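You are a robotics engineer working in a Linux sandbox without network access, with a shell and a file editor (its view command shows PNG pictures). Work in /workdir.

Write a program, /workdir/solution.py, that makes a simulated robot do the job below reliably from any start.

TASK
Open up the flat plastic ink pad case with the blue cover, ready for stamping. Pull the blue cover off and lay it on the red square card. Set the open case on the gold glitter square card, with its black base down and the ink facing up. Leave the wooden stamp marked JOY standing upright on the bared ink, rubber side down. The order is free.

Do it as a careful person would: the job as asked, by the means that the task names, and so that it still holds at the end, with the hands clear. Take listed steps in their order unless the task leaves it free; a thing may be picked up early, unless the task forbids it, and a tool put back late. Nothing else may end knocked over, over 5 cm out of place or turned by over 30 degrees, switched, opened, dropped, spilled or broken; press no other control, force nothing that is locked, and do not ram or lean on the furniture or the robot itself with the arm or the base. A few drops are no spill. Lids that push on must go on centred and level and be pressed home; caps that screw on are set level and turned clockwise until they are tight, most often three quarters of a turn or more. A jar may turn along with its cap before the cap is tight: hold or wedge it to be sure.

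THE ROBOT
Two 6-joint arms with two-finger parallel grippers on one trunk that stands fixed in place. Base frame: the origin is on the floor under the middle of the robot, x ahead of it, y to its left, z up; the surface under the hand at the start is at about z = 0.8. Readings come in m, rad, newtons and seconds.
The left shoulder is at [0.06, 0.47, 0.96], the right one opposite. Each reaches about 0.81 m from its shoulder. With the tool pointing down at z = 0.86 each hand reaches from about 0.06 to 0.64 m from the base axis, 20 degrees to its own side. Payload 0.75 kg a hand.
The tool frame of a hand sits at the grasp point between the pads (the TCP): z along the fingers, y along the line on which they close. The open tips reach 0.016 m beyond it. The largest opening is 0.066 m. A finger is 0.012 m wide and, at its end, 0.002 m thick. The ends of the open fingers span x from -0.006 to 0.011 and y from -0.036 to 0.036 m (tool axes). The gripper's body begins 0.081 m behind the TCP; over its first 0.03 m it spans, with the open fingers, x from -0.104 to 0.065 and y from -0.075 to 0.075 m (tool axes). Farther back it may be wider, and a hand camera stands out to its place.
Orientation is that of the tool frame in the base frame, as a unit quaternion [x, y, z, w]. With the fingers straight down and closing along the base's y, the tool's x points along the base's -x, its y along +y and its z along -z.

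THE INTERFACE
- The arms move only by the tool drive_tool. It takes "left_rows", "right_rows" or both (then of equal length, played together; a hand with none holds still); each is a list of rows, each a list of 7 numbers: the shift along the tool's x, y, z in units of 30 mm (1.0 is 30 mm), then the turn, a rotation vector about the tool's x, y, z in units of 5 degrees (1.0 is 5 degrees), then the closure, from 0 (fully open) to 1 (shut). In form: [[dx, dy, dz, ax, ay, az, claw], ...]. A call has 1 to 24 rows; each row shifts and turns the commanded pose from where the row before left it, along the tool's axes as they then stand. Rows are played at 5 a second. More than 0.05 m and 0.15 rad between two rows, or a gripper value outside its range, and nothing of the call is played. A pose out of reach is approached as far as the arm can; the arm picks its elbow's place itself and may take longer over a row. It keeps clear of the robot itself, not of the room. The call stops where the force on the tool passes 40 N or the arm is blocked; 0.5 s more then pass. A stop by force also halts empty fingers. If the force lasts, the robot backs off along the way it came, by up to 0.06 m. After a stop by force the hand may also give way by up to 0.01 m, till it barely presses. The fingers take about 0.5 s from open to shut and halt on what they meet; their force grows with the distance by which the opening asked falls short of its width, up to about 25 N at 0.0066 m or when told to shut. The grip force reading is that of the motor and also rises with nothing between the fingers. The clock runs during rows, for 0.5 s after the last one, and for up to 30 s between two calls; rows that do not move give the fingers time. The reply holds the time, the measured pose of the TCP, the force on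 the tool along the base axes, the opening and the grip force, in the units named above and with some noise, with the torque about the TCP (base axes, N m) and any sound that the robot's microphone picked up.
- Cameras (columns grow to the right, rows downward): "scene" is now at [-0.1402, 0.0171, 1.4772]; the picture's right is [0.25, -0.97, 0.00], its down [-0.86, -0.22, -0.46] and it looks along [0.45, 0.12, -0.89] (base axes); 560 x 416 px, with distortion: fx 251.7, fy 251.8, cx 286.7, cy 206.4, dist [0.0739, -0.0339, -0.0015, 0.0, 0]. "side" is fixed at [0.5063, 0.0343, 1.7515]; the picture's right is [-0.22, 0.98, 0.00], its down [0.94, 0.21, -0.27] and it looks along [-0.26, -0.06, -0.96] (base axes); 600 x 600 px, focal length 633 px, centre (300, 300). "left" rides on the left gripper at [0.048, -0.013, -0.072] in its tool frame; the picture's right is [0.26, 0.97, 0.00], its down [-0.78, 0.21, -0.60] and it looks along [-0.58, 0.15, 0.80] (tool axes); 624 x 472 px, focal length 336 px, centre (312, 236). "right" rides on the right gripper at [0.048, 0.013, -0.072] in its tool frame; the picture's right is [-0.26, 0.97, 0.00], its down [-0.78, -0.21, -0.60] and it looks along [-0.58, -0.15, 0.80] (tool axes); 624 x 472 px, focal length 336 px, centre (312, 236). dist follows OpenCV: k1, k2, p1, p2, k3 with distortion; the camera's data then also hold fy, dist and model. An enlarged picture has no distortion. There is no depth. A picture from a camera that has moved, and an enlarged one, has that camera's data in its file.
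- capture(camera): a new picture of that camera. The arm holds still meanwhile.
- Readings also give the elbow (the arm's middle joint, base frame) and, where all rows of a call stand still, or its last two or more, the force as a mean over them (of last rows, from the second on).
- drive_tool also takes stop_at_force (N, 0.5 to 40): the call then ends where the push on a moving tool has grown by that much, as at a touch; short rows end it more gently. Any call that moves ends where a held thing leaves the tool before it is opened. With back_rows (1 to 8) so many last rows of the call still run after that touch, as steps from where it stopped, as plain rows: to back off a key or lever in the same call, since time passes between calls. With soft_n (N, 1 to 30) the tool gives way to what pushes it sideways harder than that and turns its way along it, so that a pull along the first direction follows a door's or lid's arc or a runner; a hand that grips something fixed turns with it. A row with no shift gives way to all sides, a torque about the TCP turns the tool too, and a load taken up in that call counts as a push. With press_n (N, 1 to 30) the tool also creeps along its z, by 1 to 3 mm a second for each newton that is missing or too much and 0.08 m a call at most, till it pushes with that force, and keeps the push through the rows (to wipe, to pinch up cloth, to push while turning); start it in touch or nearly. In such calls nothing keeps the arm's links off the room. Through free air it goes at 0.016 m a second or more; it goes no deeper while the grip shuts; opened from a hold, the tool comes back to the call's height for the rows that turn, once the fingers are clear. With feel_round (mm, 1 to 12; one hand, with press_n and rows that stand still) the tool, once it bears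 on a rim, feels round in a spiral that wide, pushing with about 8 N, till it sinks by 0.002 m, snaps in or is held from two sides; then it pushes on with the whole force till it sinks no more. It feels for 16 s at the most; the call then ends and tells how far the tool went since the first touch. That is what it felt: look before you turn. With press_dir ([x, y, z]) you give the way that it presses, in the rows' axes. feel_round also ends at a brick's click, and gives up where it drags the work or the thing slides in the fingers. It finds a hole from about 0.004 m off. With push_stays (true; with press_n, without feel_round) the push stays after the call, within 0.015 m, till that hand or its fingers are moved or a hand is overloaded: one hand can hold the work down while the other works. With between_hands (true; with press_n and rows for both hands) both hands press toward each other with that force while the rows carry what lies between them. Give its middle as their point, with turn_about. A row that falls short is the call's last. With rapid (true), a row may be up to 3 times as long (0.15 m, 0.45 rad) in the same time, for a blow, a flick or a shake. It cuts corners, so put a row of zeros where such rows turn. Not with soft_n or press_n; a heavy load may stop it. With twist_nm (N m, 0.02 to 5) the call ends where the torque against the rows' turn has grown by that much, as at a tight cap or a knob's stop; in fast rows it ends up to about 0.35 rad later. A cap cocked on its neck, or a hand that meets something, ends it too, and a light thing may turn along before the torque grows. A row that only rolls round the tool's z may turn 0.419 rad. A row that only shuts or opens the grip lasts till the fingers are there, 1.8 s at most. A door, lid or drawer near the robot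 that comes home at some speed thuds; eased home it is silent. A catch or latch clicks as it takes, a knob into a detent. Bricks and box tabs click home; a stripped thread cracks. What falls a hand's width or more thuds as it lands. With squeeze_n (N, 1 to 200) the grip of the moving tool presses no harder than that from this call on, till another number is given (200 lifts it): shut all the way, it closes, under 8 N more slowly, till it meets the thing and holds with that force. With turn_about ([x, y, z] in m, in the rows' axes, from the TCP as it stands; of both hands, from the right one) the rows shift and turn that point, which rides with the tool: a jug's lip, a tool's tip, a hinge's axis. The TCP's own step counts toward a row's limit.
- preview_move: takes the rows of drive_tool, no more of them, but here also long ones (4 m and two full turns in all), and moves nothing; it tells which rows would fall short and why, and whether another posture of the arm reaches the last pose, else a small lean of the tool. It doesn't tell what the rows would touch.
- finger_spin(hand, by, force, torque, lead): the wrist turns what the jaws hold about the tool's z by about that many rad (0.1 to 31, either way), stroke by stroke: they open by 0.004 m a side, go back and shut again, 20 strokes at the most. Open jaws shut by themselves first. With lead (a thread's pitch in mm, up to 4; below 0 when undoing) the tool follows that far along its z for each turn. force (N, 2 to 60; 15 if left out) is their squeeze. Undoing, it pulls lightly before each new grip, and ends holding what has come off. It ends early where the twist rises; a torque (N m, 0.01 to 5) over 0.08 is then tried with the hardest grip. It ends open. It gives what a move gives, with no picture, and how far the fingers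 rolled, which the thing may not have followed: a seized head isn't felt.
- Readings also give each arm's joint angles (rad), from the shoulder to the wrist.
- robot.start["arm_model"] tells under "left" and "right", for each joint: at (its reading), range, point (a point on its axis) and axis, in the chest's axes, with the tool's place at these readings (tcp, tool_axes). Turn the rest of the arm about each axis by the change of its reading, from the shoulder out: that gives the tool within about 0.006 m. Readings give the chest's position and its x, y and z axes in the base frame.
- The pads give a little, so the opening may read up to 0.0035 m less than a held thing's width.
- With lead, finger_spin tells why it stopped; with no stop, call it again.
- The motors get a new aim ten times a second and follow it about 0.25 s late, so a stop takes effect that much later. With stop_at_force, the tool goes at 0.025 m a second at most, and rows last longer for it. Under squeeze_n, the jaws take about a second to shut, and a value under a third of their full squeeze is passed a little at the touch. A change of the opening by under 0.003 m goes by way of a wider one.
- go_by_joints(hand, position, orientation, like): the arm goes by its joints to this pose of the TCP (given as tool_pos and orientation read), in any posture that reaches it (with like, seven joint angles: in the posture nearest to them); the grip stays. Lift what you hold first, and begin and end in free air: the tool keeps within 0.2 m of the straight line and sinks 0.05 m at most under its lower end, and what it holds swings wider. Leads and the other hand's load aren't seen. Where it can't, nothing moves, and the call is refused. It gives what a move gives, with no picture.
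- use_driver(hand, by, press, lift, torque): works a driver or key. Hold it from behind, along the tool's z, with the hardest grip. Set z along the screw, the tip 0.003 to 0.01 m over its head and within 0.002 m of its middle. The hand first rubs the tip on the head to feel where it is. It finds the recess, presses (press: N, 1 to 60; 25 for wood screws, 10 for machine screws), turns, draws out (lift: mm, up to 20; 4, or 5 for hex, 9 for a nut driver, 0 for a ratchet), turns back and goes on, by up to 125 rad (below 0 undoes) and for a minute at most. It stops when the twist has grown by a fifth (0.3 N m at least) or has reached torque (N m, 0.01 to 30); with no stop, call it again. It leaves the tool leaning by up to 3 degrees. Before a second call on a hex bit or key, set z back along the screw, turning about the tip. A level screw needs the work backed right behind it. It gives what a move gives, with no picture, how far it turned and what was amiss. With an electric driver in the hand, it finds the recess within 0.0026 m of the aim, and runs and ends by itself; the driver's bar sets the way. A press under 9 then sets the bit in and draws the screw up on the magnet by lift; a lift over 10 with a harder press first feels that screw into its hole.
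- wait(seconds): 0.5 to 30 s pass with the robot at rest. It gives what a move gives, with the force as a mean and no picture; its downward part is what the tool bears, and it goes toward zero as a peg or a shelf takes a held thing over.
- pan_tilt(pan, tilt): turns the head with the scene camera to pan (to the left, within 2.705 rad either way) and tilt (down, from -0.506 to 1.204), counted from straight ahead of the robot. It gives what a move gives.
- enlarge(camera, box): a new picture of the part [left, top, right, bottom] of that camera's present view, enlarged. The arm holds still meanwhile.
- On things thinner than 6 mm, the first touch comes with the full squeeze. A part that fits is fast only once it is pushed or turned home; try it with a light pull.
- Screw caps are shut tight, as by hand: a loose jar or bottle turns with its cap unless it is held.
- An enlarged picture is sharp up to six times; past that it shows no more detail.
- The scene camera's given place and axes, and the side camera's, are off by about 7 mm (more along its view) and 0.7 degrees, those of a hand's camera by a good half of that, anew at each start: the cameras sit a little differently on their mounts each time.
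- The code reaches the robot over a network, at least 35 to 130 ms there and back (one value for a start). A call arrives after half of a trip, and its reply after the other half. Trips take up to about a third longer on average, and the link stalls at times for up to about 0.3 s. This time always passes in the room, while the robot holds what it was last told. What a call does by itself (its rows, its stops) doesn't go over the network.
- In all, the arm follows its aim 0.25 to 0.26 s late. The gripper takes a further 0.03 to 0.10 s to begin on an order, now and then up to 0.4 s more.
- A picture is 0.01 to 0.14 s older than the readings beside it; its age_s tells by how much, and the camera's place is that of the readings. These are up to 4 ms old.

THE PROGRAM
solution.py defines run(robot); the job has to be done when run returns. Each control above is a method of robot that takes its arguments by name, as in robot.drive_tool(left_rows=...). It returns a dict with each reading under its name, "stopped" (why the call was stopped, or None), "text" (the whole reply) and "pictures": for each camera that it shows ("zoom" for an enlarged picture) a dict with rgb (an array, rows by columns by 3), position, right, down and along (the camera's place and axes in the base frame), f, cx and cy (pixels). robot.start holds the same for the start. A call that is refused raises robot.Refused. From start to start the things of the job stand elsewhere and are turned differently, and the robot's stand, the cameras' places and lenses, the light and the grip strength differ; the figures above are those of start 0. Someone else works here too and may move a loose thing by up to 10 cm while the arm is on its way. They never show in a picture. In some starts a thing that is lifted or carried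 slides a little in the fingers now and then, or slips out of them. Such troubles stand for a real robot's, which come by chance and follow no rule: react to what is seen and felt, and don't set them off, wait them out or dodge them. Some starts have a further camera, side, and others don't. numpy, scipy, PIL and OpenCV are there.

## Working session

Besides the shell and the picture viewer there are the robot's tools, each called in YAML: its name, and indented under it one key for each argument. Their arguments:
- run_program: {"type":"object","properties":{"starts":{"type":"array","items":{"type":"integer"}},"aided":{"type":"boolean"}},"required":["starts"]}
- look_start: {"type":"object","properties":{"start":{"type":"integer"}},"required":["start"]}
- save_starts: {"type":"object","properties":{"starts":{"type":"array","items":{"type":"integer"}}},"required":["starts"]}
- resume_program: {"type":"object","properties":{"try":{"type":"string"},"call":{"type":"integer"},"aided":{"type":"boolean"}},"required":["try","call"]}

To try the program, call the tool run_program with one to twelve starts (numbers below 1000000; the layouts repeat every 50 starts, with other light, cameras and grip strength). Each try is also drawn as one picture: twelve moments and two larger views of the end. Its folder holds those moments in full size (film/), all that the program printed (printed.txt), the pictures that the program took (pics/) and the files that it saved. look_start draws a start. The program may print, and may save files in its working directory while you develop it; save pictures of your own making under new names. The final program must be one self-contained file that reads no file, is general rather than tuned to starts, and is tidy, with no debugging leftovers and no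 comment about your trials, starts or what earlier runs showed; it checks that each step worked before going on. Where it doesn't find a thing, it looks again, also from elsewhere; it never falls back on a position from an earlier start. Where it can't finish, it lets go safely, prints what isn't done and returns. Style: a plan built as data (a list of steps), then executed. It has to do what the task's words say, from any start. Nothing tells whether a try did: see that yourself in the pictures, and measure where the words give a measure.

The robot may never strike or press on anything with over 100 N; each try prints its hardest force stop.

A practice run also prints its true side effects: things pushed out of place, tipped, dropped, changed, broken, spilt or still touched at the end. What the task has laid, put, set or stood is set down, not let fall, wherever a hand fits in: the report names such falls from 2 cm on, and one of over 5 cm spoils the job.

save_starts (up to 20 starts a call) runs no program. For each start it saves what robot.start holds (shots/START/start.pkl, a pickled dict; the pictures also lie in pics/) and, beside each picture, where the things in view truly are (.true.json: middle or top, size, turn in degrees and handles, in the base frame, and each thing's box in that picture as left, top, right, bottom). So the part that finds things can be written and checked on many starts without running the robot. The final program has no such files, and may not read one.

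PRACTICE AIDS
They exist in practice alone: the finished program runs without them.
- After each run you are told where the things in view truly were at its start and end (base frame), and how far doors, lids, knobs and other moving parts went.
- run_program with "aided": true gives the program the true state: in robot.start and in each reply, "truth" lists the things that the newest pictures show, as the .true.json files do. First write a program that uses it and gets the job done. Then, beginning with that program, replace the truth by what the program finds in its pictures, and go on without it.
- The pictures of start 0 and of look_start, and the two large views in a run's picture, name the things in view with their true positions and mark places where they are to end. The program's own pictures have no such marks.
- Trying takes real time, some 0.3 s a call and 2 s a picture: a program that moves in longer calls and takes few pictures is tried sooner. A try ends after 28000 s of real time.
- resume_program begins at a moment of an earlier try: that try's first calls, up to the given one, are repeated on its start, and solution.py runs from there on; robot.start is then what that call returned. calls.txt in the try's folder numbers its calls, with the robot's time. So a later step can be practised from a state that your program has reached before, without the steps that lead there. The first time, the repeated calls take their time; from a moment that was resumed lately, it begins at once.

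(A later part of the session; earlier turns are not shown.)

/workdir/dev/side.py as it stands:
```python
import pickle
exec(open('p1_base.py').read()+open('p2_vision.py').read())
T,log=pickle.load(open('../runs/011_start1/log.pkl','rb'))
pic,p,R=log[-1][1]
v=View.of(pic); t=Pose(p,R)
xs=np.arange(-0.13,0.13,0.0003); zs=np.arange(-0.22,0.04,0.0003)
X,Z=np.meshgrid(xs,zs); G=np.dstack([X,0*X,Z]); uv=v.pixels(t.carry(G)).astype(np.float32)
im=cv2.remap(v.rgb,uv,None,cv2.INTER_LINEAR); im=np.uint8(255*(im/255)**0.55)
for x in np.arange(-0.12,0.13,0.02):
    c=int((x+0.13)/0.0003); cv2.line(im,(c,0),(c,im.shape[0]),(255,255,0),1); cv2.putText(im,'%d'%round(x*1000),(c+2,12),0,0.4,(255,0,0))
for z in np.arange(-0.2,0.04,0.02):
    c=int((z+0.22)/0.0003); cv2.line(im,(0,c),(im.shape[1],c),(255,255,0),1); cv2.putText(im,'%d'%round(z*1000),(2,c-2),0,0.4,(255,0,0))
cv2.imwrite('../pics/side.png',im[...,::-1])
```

run_program:
  starts: [1,4]

```text
start 1: the program ran to its end; ended at 79 s after 67 calls; force stops 0; side effects: none; picture: runs/012_start1/film.png
truly, at the start (base frame, m): blue ink pad middle [0.42, 0.07, 0.807], turned -90.0 degrees; red square card middle [0.367, 0.188, 0.8], turned 31.0 degrees; gold glitter card middle [0.389, -0.075, 0.8], turned 138.0 degrees; joy stamp middle [0.291, -0.108, 0.813], turned 112.0 degrees; blue ink pad lid middle [0.42, 0.07, 0.812], turned -90.0 degrees; small acrylic block middle [0.562, 0.042, 0.809], turned -75.0 degrees; medium silver snowflake middle [0.577, 0.052, 0.804], turned -88.0 degrees; teal sparkle pen middle [0.477, -0.315, 0.806], turned 92.0 degrees; glue nozzle middle [0.617, 0.062, 0.816], turned -5.0 degrees; silver sparkle pen middle [0.514, -0.318, 0.806], turned 95.0 degrees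; fine-tip glue bottle middle [0.614, 0.022, 0.816], turned -5.0 degrees; small silver snowflake middle [0.619, 0.083, 0.804], turned -67.0 degrees; white card panel middle [0.618, 0.045, 0.804], turned -129.0 degrees; grid paper pad middle [0.624, 0.039, 0.802], turned -90.0 degrees; teal pen cap middle [0.479, -0.37, 0.806], turned 92.0 degrees; large acrylic block middle [0.505, 0.325, 0.806], turned -82.0 degrees
truly, at the end (base frame, m): blue ink pad middle [0.42, 0.07, 0.807], turned -90.0 degrees; red square card middle [0.367, 0.188, 0.8], turned 31.0 degrees; gold glitter card middle [0.389, -0.075, 0.8], turned 138.0 degrees; joy stamp middle [0.291, -0.108, 0.813], turned 112.0 degrees; blue ink pad lid middle [0.42, 0.07, 0.812], turned -90.0 degrees; small acrylic block middle [0.562, 0.042, 0.809], turned -75.0 degrees; medium silver snowflake middle [0.577, 0.052, 0.804], turned -88.0 degrees; glue nozzle middle [0.617, 0.062, 0.816], turned -5.0 degrees; small silver snowflake middle [0.619, 0.083, 0.804], turned -67.0 degrees; white card panel middle [0.618, 0.045, 0.804], turned -129.0 degrees; fine-tip glue bottle middle [0.614, 0.022, 0.816], turned -5.0 degrees; grid paper pad middle [0.624, 0.039, 0.802], turned -90.0 degrees; large silver snowflake middle [0.634, 0.016, 0.804], turned -33.0 degrees; teal sparkle pen middle [0.477, -0.315, 0.806], turned 92.0 degrees; large acrylic block middle [0.505, 0.325, 0.806], turned -82.0 degrees; teal pen cap middle [0.479, -0.37, 0.806], turned 92.0 degrees
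right [-0.1 -1.3 -0.7] [ 0.6 -1.2 -0.2] [0.5 0.4 4.3] [0.1 0.5 0.2] [-0.7 -0.8 -0.4]
right [ -2.5  -1.  -12.9] [-1.2  0.8 -5.1] [ 3.7 -0.9 -0.5] [ 2.7 -1.   1.7] [ 0.8 -0.1  0.4]
right [0.7 1.3 2.5] [1.1 1.7 2.7] [3.1 0.4 2.6] [-0.8  1.2  2.3] [-0.1  0.2  1.2]
right [-0.2 -0.1  3.8] [0.4 0.3 1.1] [ 1.  -0.5  2.6] [ 0.6 -1.   2.2] [-0.  -0.  -1.1]
right [-0.2  2.   3.6] [-1.5 -0.5  3.3] [-0.2  1.2  0.6] [0.4 1.4 0.1] [-0.3  1.2  1. ]
right [-0.   3.   2.1] [-2.7  0.1 -0.6] [-1.7  0.5  0.3] [-0.6  1.1  0. ] [-0.6  0.9 -0.5]
right [2.1 2.1 0.9] [0.5 0.4 0.8] [-0.4 -0.7 -0.4] [ 0.  -0.5 -0.9] [ 0.6 -0.2  2. ]
right [ 1.1  0.6 -2.1] [1.1 0.3 1.5] [-0.5  0.6  0.9] [-0.4 -1.  -0.4] [0.2 0.6 0.9]
left [1.  0.9 1.1] [ 0.9 -1.3  0.5] [ 1.8 -2.3  4.7] [-0.4  0.4  1.6] [-1.3  0.4 -0.4]
left [-1.5 -1.1 -0. ] [-0.4 -0.7  0.4] [0.1 1.1 0.2] [-1.2 -0.1 -0.4] [ 0.1 -0.6 -1.6]
left [-0.1  0.8 -6.2] [-0.7  0.  -0.8] [-2.5 -0.5  1.9] [-0.5 -0.5 -0.7] [ 0.3  0.1 -1. ]
left [1.8 0.6 1.8] [2.2 0.2 2.8] [-0.8 -0.5 -2.2] [-1.4  0.5 -1.8] [ 0.9 -0.4  0.8]

start 4: the program ran to its end; ended at 79 s after 67 calls; force stops 0; side effects: none; picture: runs/012_start4/film.png
truly, at the start (base frame, m): blue ink pad middle [0.42, 0.07, 0.807], turned -90.0 degrees; red square card middle [0.285, 0.188, 0.8], turned 73.0 degrees; gold glitter card middle [0.379, -0.057, 0.8], turned 37.0 degrees; joy stamp middle [0.335, -0.26, 0.813], turned 149.0 degrees; blue ink pad lid middle [0.42, 0.07, 0.812], turned -90.0 degrees; small acrylic block middle [0.562, 0.042, 0.809], turned -75.0 degrees; medium silver snowflake middle [0.577, 0.053, 0.804], turned -88.0 degrees; fine-tip glue bottle middle [0.614, 0.022, 0.816], turned -5.0 degrees; glue nozzle middle [0.617, 0.062, 0.816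], turned -5.0 degrees; teal sparkle pen middle [0.477, -0.314, 0.806], turned 92.0 degrees; white card panel middle [0.618, 0.045, 0.804], turned -129.0 degrees; small silver snowflake middle [0.619, 0.083, 0.804], turned -67.0 degrees; grid paper pad middle [0.624, 0.039, 0.802], turned -90.0 degrees; silver sparkle pen middle [0.514, -0.318, 0.806], turned 95.0 degrees; teal pen cap middle [0.479, -0.37, 0.806], turned 92.0 degrees; large silver snowflake middle [0.634, 0.016, 0.804], turned -33.0 degrees
truly, at the end (base frame, m): blue ink pad middle [0.42, 0.07, 0.807], turned -90.0 degrees; red square card middle [0.285, 0.188, 0.8], turned 73.0 degrees; gold glitter card middle [0.379, -0.057, 0.8], turned 37.0 degrees; joy stamp middle [0.335, -0.26, 0.813], turned 149.0 degrees; blue ink pad lid middle [0.42, 0.07, 0.812], turned -90.0 degrees; small acrylic block middle [0.562, 0.042, 0.809], turned -75.0 degrees; medium silver snowflake middle [0.577, 0.053, 0.804], turned -88.0 degrees; glue nozzle middle [0.617, 0.062, 0.816], turned -5.0 degrees; small silver snowflake middle [0.619, 0.083, 0.804], turned -67.0 degrees; white card panel middle [0.618, 0.045, 0.804], turned -129.0 degrees; fine-tip glue bottle middle [0.614, 0.022, 0.816], turned -5.0 degrees; grid paper pad middle [0.624, 0.039, 0.802], turned -90.0 degrees; large silver snowflake middle [0.634, 0.016, 0.804], turned -33.0 degrees; teal sparkle pen middle [0.477, -0.314, 0.806], turned 92.0 degrees; teal pen cap middle [0.479, -0.37, 0.806], turned 92.0 degrees; large acrylic block middle [0.505, 0.325, 0.806], turned -82.0 degrees
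right [ 1.1 -0.1 -2.4] [ 1.9  0.1 -2.1] [ 1.6 -0.4  0.9] [ 1.4 -0.2  2.5] [1.3 0.1 2.2]
right [ 0.3 -1.8 -7.5] [ 1.1  0.4 -2. ] [0.4 0.9 1.8] [1.  0.2 3.1] [ 1.  -0.6 -0.2]
right [-0.5  0.3  1.5] [1.  0.1 1.4] [1.2 0.  2.6] [1.3 0.5 3.4] [1.3 0.3 3.2]
right [ 1.9 -0.   2.2] [ 1.9 -0.   1.2] [ 2.3 -0.6  2.1] [ 2.4 -0.3  2.4] [ 1.5 -0.5 -0.8]
right [1.1 1.4 3.7] [0.2 0.3 2.9] [ 0.9 -0.   1.3] [-0.1 -0.4  1. ] [-0.5 -0.1  0.3]
right [1.2 0.1 1.9] [0.2 0.3 0.9] [0.5 0.6 0.7] [0.2 0.7 0.6] [0.7 0.6 0. ]
right [1.2 1.  1.3] [ 0.6 -0.3  1.8] [0.  0.7 1.2] [0.5 0.4 0.2] [ 0.5  0.2 -0. ]
right [ 0.7  0.5 -0.4] [-0.5 -0.   0.5] [0.2 0.6 0.8] [-0.3  0.2 -0.5] [-0.2 -0.1 -0.2]
left [-1.2  1.   0.4] [-0.9 -1.3  0.6] [-1.1 -1.7  0.2] [-1.2 -0.9  0.4] [-1.5  0.3 -2.4]
left [-0.8 -0.4 -1. ] [-0.3 -0.3  0.2] [-0.3 -2.3  2.8] [-1.7 -1.5  0.6] [-1.3 -1.4  0.3]
left [-0.2 -0.3 -0.6] [-0.7 -0.6  0.7] [-1.6 -0.2  1.4] [-1.4 -0.7 -0.7] [ 0.7 -1.9  1.9]
left [-0.9 -0.6  1.3] [ 0.   0.6 -0.1] [-1.2 -2.7  2. ] [-1.7 -1.7  1.4] [-0.8 -0.8  1. ]
```

```bash
cd /workdir/dev; sed -i "s#T,log=pickle.load(open('../runs/011_start1/log.pkl','rb'))#hand,log=pickle.load(open('../runs/012_start1/log.pkl','rb'))#; s#pic,p,R=log\[-1\]\[1\]#pic,p,R=hand#; s#np.arange(-0.13,0.13,0.0003)#np.arange(-0.22,0.10,0.0003)#; s#(x+0.13)#(x+0.22)#; s#np.arange(-0.12,0.13,0.02)#np.arange(-0.2,0.1,0.02)#" side.py; python side.py
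python - <<'E'
import pickle,numpy as np
np.set_printoptions(precision=1,suppress=True,linewidth=220,formatter={'float':lambda x:'%6.1f'%x})
for n in (1,4):
    hand,log=pickle.load(open(f'../runs/012_start{n}/log.pkl','rb'))
    for side,q0,aq0,qg,aq,q,going,e,nr in log[2:22]+log[-15:]:
        print(side[0],'%2d'%nr,'want',(qg-q0)*1000,'err',(q-qg)*1000,'lead',(aq-q)*1000)
    print()
E
```

```text
r 38 want [ -27.6   33.1  131.6 -242.8 -1026.3 2716.6] err [  -0.4    0.7   -1.2   -5.4    6.5    1.8] lead [  -2.6    5.7   -0.6    3.4   -9.5    0.2]
r  1 want [   0.4   -0.7    1.2    5.4   -6.5   -1.8] err [  -0.9   -0.8    0.7   -5.2    1.8    3.1] lead [  -0.8    0.9    5.3    7.6   -7.2   -6.7]
r  2 want [   0.9   21.6   25.2   18.4  -44.6  -26.2] err [   1.4   -6.7   -1.6   -6.8    0.8    6.1] lead [   1.0   12.6    7.1   10.4   -6.2   -9.7]
r  2 want [  -1.4   13.9    8.5   11.2  -13.7  -13.4] err [   0.3    0.8   -1.7    0.5   -0.7   -2.8] lead [  -3.1    9.7    8.3    3.1   -4.7   -0.8]
r  1 want [  -0.3   -0.8    1.7   -0.5    0.7    2.8] err [  -0.4   -0.9    2.2    0.3    3.2    8.7] lead [  -1.7  -22.1    5.5    2.3   -6.5   -8.0]
r  3 want [  60.3  -52.3 -106.4  -64.0  119.4  128.9] err [   3.9   10.1   19.5   -4.0  -14.0    3.6] lead [  -2.5  -32.5  -21.3    3.6   16.8   -3.2]
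r  1 want [  -3.9  -10.1  -19.5    4.0   14.1   -3.6] err [   3.7    9.3   -3.1   -5.9    0.6    7.7] lead [  -6.6  -38.8   -9.1    9.1    4.8   -9.3]
r  2 want [  -3.7    4.5   41.5   17.4  -49.3  -29.8] err [  -5.6    6.3  -10.1   -0.8    3.6   -3.9] lead [   0.2    3.7   16.3    4.4   -8.5    0.3]
r  1 want [   5.6   -1.1   20.7    4.7  -18.3   -3.0] err [  -5.3    1.9   -8.7    1.6    7.3    2.5] lead [   5.9  -37.9   19.9    2.0  -12.7   -3.4]
r  1 want [   5.3   -1.9    8.7   -1.6   -7.3   -2.5] err [  -2.3    1.0   -2.2    4.2    1.2   -9.4] lead [   6.6  -38.3   13.4   -4.6   -6.6    6.8]
r  2 want [ -34.3   53.1 -133.8   -7.7   88.4    5.5] err [   1.3    1.6  -10.3   -3.6    2.3    1.4] lead [  -2.8    4.0    0.3    0.3    2.6   -1.0]
r  1 want [  -1.3   -1.6   10.3    3.6   -2.3   -1.4] err [   0.9    3.6  -14.3   -2.9    3.3    7.3] lead [  -3.3  -41.0   25.5    5.4   -8.7   -7.7]
r  3 want [  -0.9   10.3   52.0   13.8  -51.1  -29.4] err [  -3.0    4.9  -16.9   -2.8    6.4   -0.1] lead [  -0.0   -0.4   28.1    6.4  -11.8   -3.5]
r  1 want [   3.0    0.4   27.1    6.4  -20.7   -6.8] err [   2.8   -0.6   -6.5   -3.8    4.6    0.5] lead [   2.6   -6.0   17.7    7.4  -10.0   -4.0]
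r  1 want [  -2.8    0.6    6.5    3.8   -4.6   -0.5] err [   0.1    0.1   -4.1   -0.5    4.2   -1.1] lead [  -1.1   -6.7   15.3    4.1   -9.6   -1.7]
r  1 want [ -13.7   59.6 -121.6   -8.7   62.0   15.5] err [   0.2   -6.6    0.5   -1.2    3.1    3.7] lead [  -1.3    7.6   -3.4    0.4    0.2   -3.3]
r  1 want [  -0.2    6.6   -0.5    1.2   -3.1   -3.7] err [  -0.0    1.6   -6.8   -1.6    4.3    5.2] lead [  -0.3    4.0    6.5    5.2   -9.7   -8.8]
r  3 want [   0.0   14.0   40.5   12.1  -50.0  -26.6] err [  -1.3   -0.5   -8.4   -3.8    9.1    2.0] lead [   1.1    5.0   19.6    7.4  -14.5   -5.6]
r  1 want [   1.3    6.4   17.3    7.2  -22.7   -8.6] err [  -1.1   -5.1    2.0   -3.1    2.6    4.0] lead [   4.6    9.9    9.2    6.7   -8.0   -7.6]
r  1 want [   1.1    5.0   -1.9    3.1   -2.6   -4.0] err [   0.5    3.3   -3.7   -2.8    2.5    0.6] lead [   3.8    5.1    0.5    6.4   -7.9   -4.2]
l  1 want [ -39.8    1.8  -46.3  -14.6   55.8  -10.6] err [   1.8   -1.1    3.6    7.1   -1.5    1.4] lead [  -3.0   18.6  -15.8  -10.7    6.3   -1.8]
l  1 want [  -1.8    1.1   -3.6   -7.1    1.5   -1.4] err [  -0.5    0.8   -1.1    6.7    2.6   -1.9] lead [  -2.0   17.4  -11.1  -10.3    2.8    0.5]
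l  2 want [   0.5   26.0   25.5   14.6  -46.1  -32.5] err [  -2.4   -0.1   -1.1   -0.5    5.7    2.6] lead [   1.7   17.7    9.2    0.9  -10.3   -3.0]
l  1 want [   2.4    9.1    7.9    7.7  -19.1  -13.7] err [   1.4   -1.5    4.2    1.4   -1.7    5.4] lead [   3.3   19.3    4.6   -0.6   -3.7   -7.6]
l  1 want [  -1.4    1.5   -4.2   -1.4    1.7   -5.4] err [   0.1    6.8   -6.4    0.1    5.8   -5.8] lead [  -2.2   11.9   -5.0   -3.7   -2.2    2.2]
l  1 want [  35.7  -21.2   14.6   -9.9  -17.8   45.7] err [  -1.9    9.8    5.8    7.7   -8.0  -12.0] lead [   5.7  -32.5    0.0  -11.3    3.8   15.6]
l  1 want [   1.9   -9.8   -5.8   -7.7    8.0   12.0] err [   0.2    1.6   -0.2    0.5    3.0    0.4] lead [   4.9  -31.1   -6.8   -4.1   -2.4    3.2]
l  2 want [  -0.2   28.5   20.0   24.1  -44.9  -37.0] err [   1.0   -6.5    6.4    9.4    3.1  -14.4] lead [   2.5   20.5   -4.6   -9.0   -3.7   14.0]
l  1 want [  -1.0   16.5   -1.0   -1.2  -16.0    2.5] err [  -0.1    0.6    3.3    8.6   -3.4   -5.9] lead [  -2.1   17.9  -10.1  -12.2    0.6    9.3]
l  1 want [   0.1   -0.6   -3.3   -8.6    3.4    5.9] err [   0.3    0.5    3.0    0.5   -6.4    0.5] lead [  -1.0    7.9  -12.2   -4.1    7.0    3.1]
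l  2 want [ -11.6  -57.4  -25.5  -37.6   78.5   46.7] err [  -4.4    1.4   -8.4    0.6    9.1   -2.3] lead [   2.3  -32.1   -2.9   -4.2   -4.0    5.6]
l  1 want [   4.4   -1.4    8.4   -0.6   -9.1    2.3] err [  -3.6   -1.5   -6.2    1.3    3.3   -3.3] lead [   8.6  -30.2    7.0   -4.1   -3.9    6.9]
l  3 want [   3.6   30.7   27.5   22.7  -45.8  -33.0] err [   1.1    2.3    5.4    7.3   -7.7   -7.2] lead [   4.3   15.8   -0.3   -6.9    4.8    6.8]
l  1 want [  -1.1    7.5    0.4    0.7   -5.3   -4.6] err [  -0.8    3.1    1.1    3.4    5.3   -8.4] lead [   0.2   13.4   -1.4   -6.2   -5.9    8.0]
l  1 want [   0.8   -3.1   -1.1   -3.4   -5.3    8.4] err [   0.0   -2.3    2.7    3.5   -8.5   -3.0] lead [   4.6  -28.3   -8.1   -7.1    4.1    6.6]

r 37 want [ -29.1   37.0  117.6 -233.5 -1019.1 2724.5] err [  -0.7    9.0  -10.6   -4.8    6.2   -1.5] lead [  -2.3    0.4    2.0    2.8   -9.2    3.5]
r  1 want [   0.7   -9.0   10.6    4.8   -6.2    1.5] err [  -1.7    9.2  -10.9   -2.9    3.4    3.5] lead [  -0.1  -32.2   16.9    6.5   -8.8   -0.4]
r  2 want [   1.7   11.7   36.8   16.2  -46.1  -26.6] err [  -0.8    3.6  -11.9   -9.6    9.6    5.6] lead [   2.0   -0.5   23.1   13.2  -15.0   -9.2]
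r  1 want [   0.8    3.6   18.8   14.0  -22.5  -12.9] err [  -0.2    0.3  -10.6  -10.3    9.2    6.9] lead [   2.0    0.3   21.8   13.9  -14.6  -10.5]
r  1 want [   0.2   -0.3   10.6   10.3   -9.2   -6.9] err [  -0.4    1.5  -11.4   -7.8    9.2    5.5] lead [   1.4   -7.0   22.6   11.4  -14.6   -9.1]
r  3 want [  60.3  -54.8  -92.6  -56.1  113.3  132.2] err [  -1.4   10.1    2.1   -3.7    2.2   -6.1] lead [   3.3  -39.5   -3.9    3.3    3.2    6.8]
r  1 want [   1.4  -10.1   -2.1    3.7   -2.2    6.1] err [  -0.1   11.2  -16.4   -6.1   10.7    6.3] lead [   3.0  -47.7   13.2    9.7  -16.1   -2.7]
r  2 want [   0.1    2.6   54.8   17.6  -59.4  -28.4] err [   1.1    5.4  -17.5   -6.7   13.8    2.5] lead [   0.8   -5.0   28.7   10.3  -19.2   -6.1]
r  1 want [  -1.1   -0.2   28.2   10.5  -28.5   -9.4] err [  -0.8    2.4  -15.9   -5.3   14.7    6.4] lead [  -1.8  -11.0   27.1    8.9  -20.1  -10.0]
r  1 want [   0.8   -2.4   15.9    5.3  -14.7   -6.4] err [  -0.0    0.3   -1.3   -7.8    0.2    6.2] lead [  -1.0  -37.7   12.5   11.4   -5.6   -9.8]
r  2 want [ -36.6   53.6 -134.6    4.3   89.3  -10.1] err [   0.7    1.8   -8.8   -1.2    9.3   -0.3] lead [  -2.7   -3.2    7.0    4.8   -5.5   -3.3]
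r  1 want [  -0.7   -1.8    8.9    1.2   -9.3    0.3] err [   0.5    5.7  -17.3   -9.1   12.9    6.4] lead [  -1.9  -43.1   28.5   12.7  -18.3   -9.0]
r  3 want [  -0.5    8.3   54.7   20.1  -60.6  -28.5] err [   1.1    1.8  -14.0  -12.7   10.5   11.3] lead [  -2.5   -3.2   25.2   16.3  -15.9  -14.7]
r  1 want [  -1.1    3.5   24.2   16.4  -24.8  -18.2] err [   1.3    3.6  -20.2  -13.4   15.0   10.7] lead [  -3.8   -5.0   31.4   17.0  -20.4  -14.3]
r  1 want [  -1.3   -3.6   20.2   13.4  -15.0  -10.7] err [  -0.3    3.2  -17.7   -7.2   13.9    4.7] lead [  -3.0  -40.6   28.9   10.8  -19.3   -8.3]
r  1 want [ -13.2   56.4 -107.8   -2.0   52.2    9.7] err [  -0.6    0.1   -7.5   -6.9    1.6    0.3] lead [  -2.6   -1.5    5.7    6.5   -1.0    0.1]
r  1 want [   0.6   -0.0    7.4    6.9   -1.6   -0.2] err [  -0.6    6.6  -18.0   -8.6   10.6    6.1] lead [  -1.0  -15.2   29.2   12.2  -16.0   -6.5]
r  3 want [   0.6    9.0   51.8   19.1  -56.4  -27.5] err [  -0.2    2.9  -15.1  -15.0   10.2   13.6] lead [  -0.7   -4.3   26.3   18.6  -15.6  -17.2]
r  1 want [   0.2    2.9   24.0   18.4  -23.8  -20.3] err [  -0.2    4.6  -19.5  -15.2   13.1   12.0] lead [  -0.5   -6.0   30.7   18.8  -18.5  -15.6]
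r  1 want [   0.2   -4.6   19.5   15.2  -13.1  -12.0] err [  -1.0    3.3   -4.7   -5.7    0.8    6.0] lead [   0.4  -40.7   15.9    9.3   -6.2   -9.6]
l  1 want [ -39.3   -2.2  -47.0  -18.6   56.8   -5.0] err [  -1.5    3.4   -0.5    9.5    4.6   -0.2] lead [  -0.1  -27.8   -9.2  -13.1   -1.6   -0.2]
l  1 want [   1.5   -3.4    0.5   -9.5   -4.6    0.2] err [  -2.9    2.9   -3.3   10.7    8.1   -7.9] lead [   6.7  -29.6   -3.0  -14.3  -11.0    8.3]
l  2 want [   2.9   23.9   27.7   10.7  -51.6  -26.5] err [   1.9   -1.1   -5.7    6.2    4.4   -0.4] lead [   3.5   12.3   11.5   -5.8   -9.8    0.0]
l  1 want [  -1.9   10.2   12.5    1.0  -17.8  -10.7] err [   1.4   -0.1    0.3    9.5    3.9   -7.6] lead [  -2.0   12.1    9.5   -9.1   -9.3    7.2]
l  1 want [  -1.4    0.1   -0.3   -9.5   -3.9    7.6] err [   1.0    0.8   -0.2    9.5    3.1   -5.5] lead [  -2.6    3.1    6.0  -13.1   -8.5    9.1]
l  1 want [  34.8  -15.1    8.4  -19.3  -15.1   45.3] err [  -1.4    3.6   -3.3    5.3    6.0   -1.6] lead [   5.5  -32.4   12.9   -8.9  -11.4    5.2]
l  1 want [   1.4   -3.6    3.3   -5.3   -6.0    1.6] err [  -0.3    0.4   -2.2    4.9    6.0   -1.2] lead [   5.4  -31.7   13.4   -8.5  -11.4    4.8]
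l  2 want [   0.3   29.6   22.1   19.8  -47.9  -35.4] err [   0.1   -4.7    4.6    7.2    2.4   -2.4] lead [   3.7   16.7    6.6   -6.8   -7.8    2.0]
l  1 want [  -0.1   14.7    0.8    1.0  -15.2   -9.5] err [   0.8    1.2    1.7    7.1    1.8   -4.0] lead [   2.9   14.1    6.3   -6.7   -7.2    3.6]
l  1 want [  -0.8   -1.2   -1.7   -7.1   -1.8    3.9] err [   1.3    0.5   -6.5    2.1    2.2    0.4] lead [   1.6  -32.1   -2.9   -5.7   -7.6    3.2]
l  2 want [ -12.6  -57.4  -16.0  -39.1   69.9   46.8] err [   1.4   -3.3    1.8    2.4   -0.2    0.2] lead [  -3.7  -28.6   -6.6   -6.0    0.8    3.1]
l  1 want [  -1.4    3.3   -1.8   -2.4    0.2   -0.2] err [  -3.1    2.0   -2.4    4.5    7.2   -0.8] lead [  -0.2   12.5   -3.7   -8.1   -7.7    3.3]
l  2 want [   3.1   27.2   23.7   19.4  -49.7  -35.5] err [   2.8    1.1   -7.2    6.4    8.4   -2.0] lead [   2.5   12.0   14.0   -6.0  -13.8    1.6]
l  1 want [  -2.8    8.7   13.1    1.7  -21.5   -9.8] err [   1.7   -0.9   -1.5    8.5    6.0   -6.0] lead [  -2.8   13.3   12.7   -8.1  -11.4    5.6]
l  1 want [  -1.7    0.9    1.5   -8.5   -6.0    6.0] err [  -0.8    0.8   -3.4    7.2    8.4   -4.1] lead [  -1.5   12.2   14.6  -10.8  -13.8    7.2]
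```

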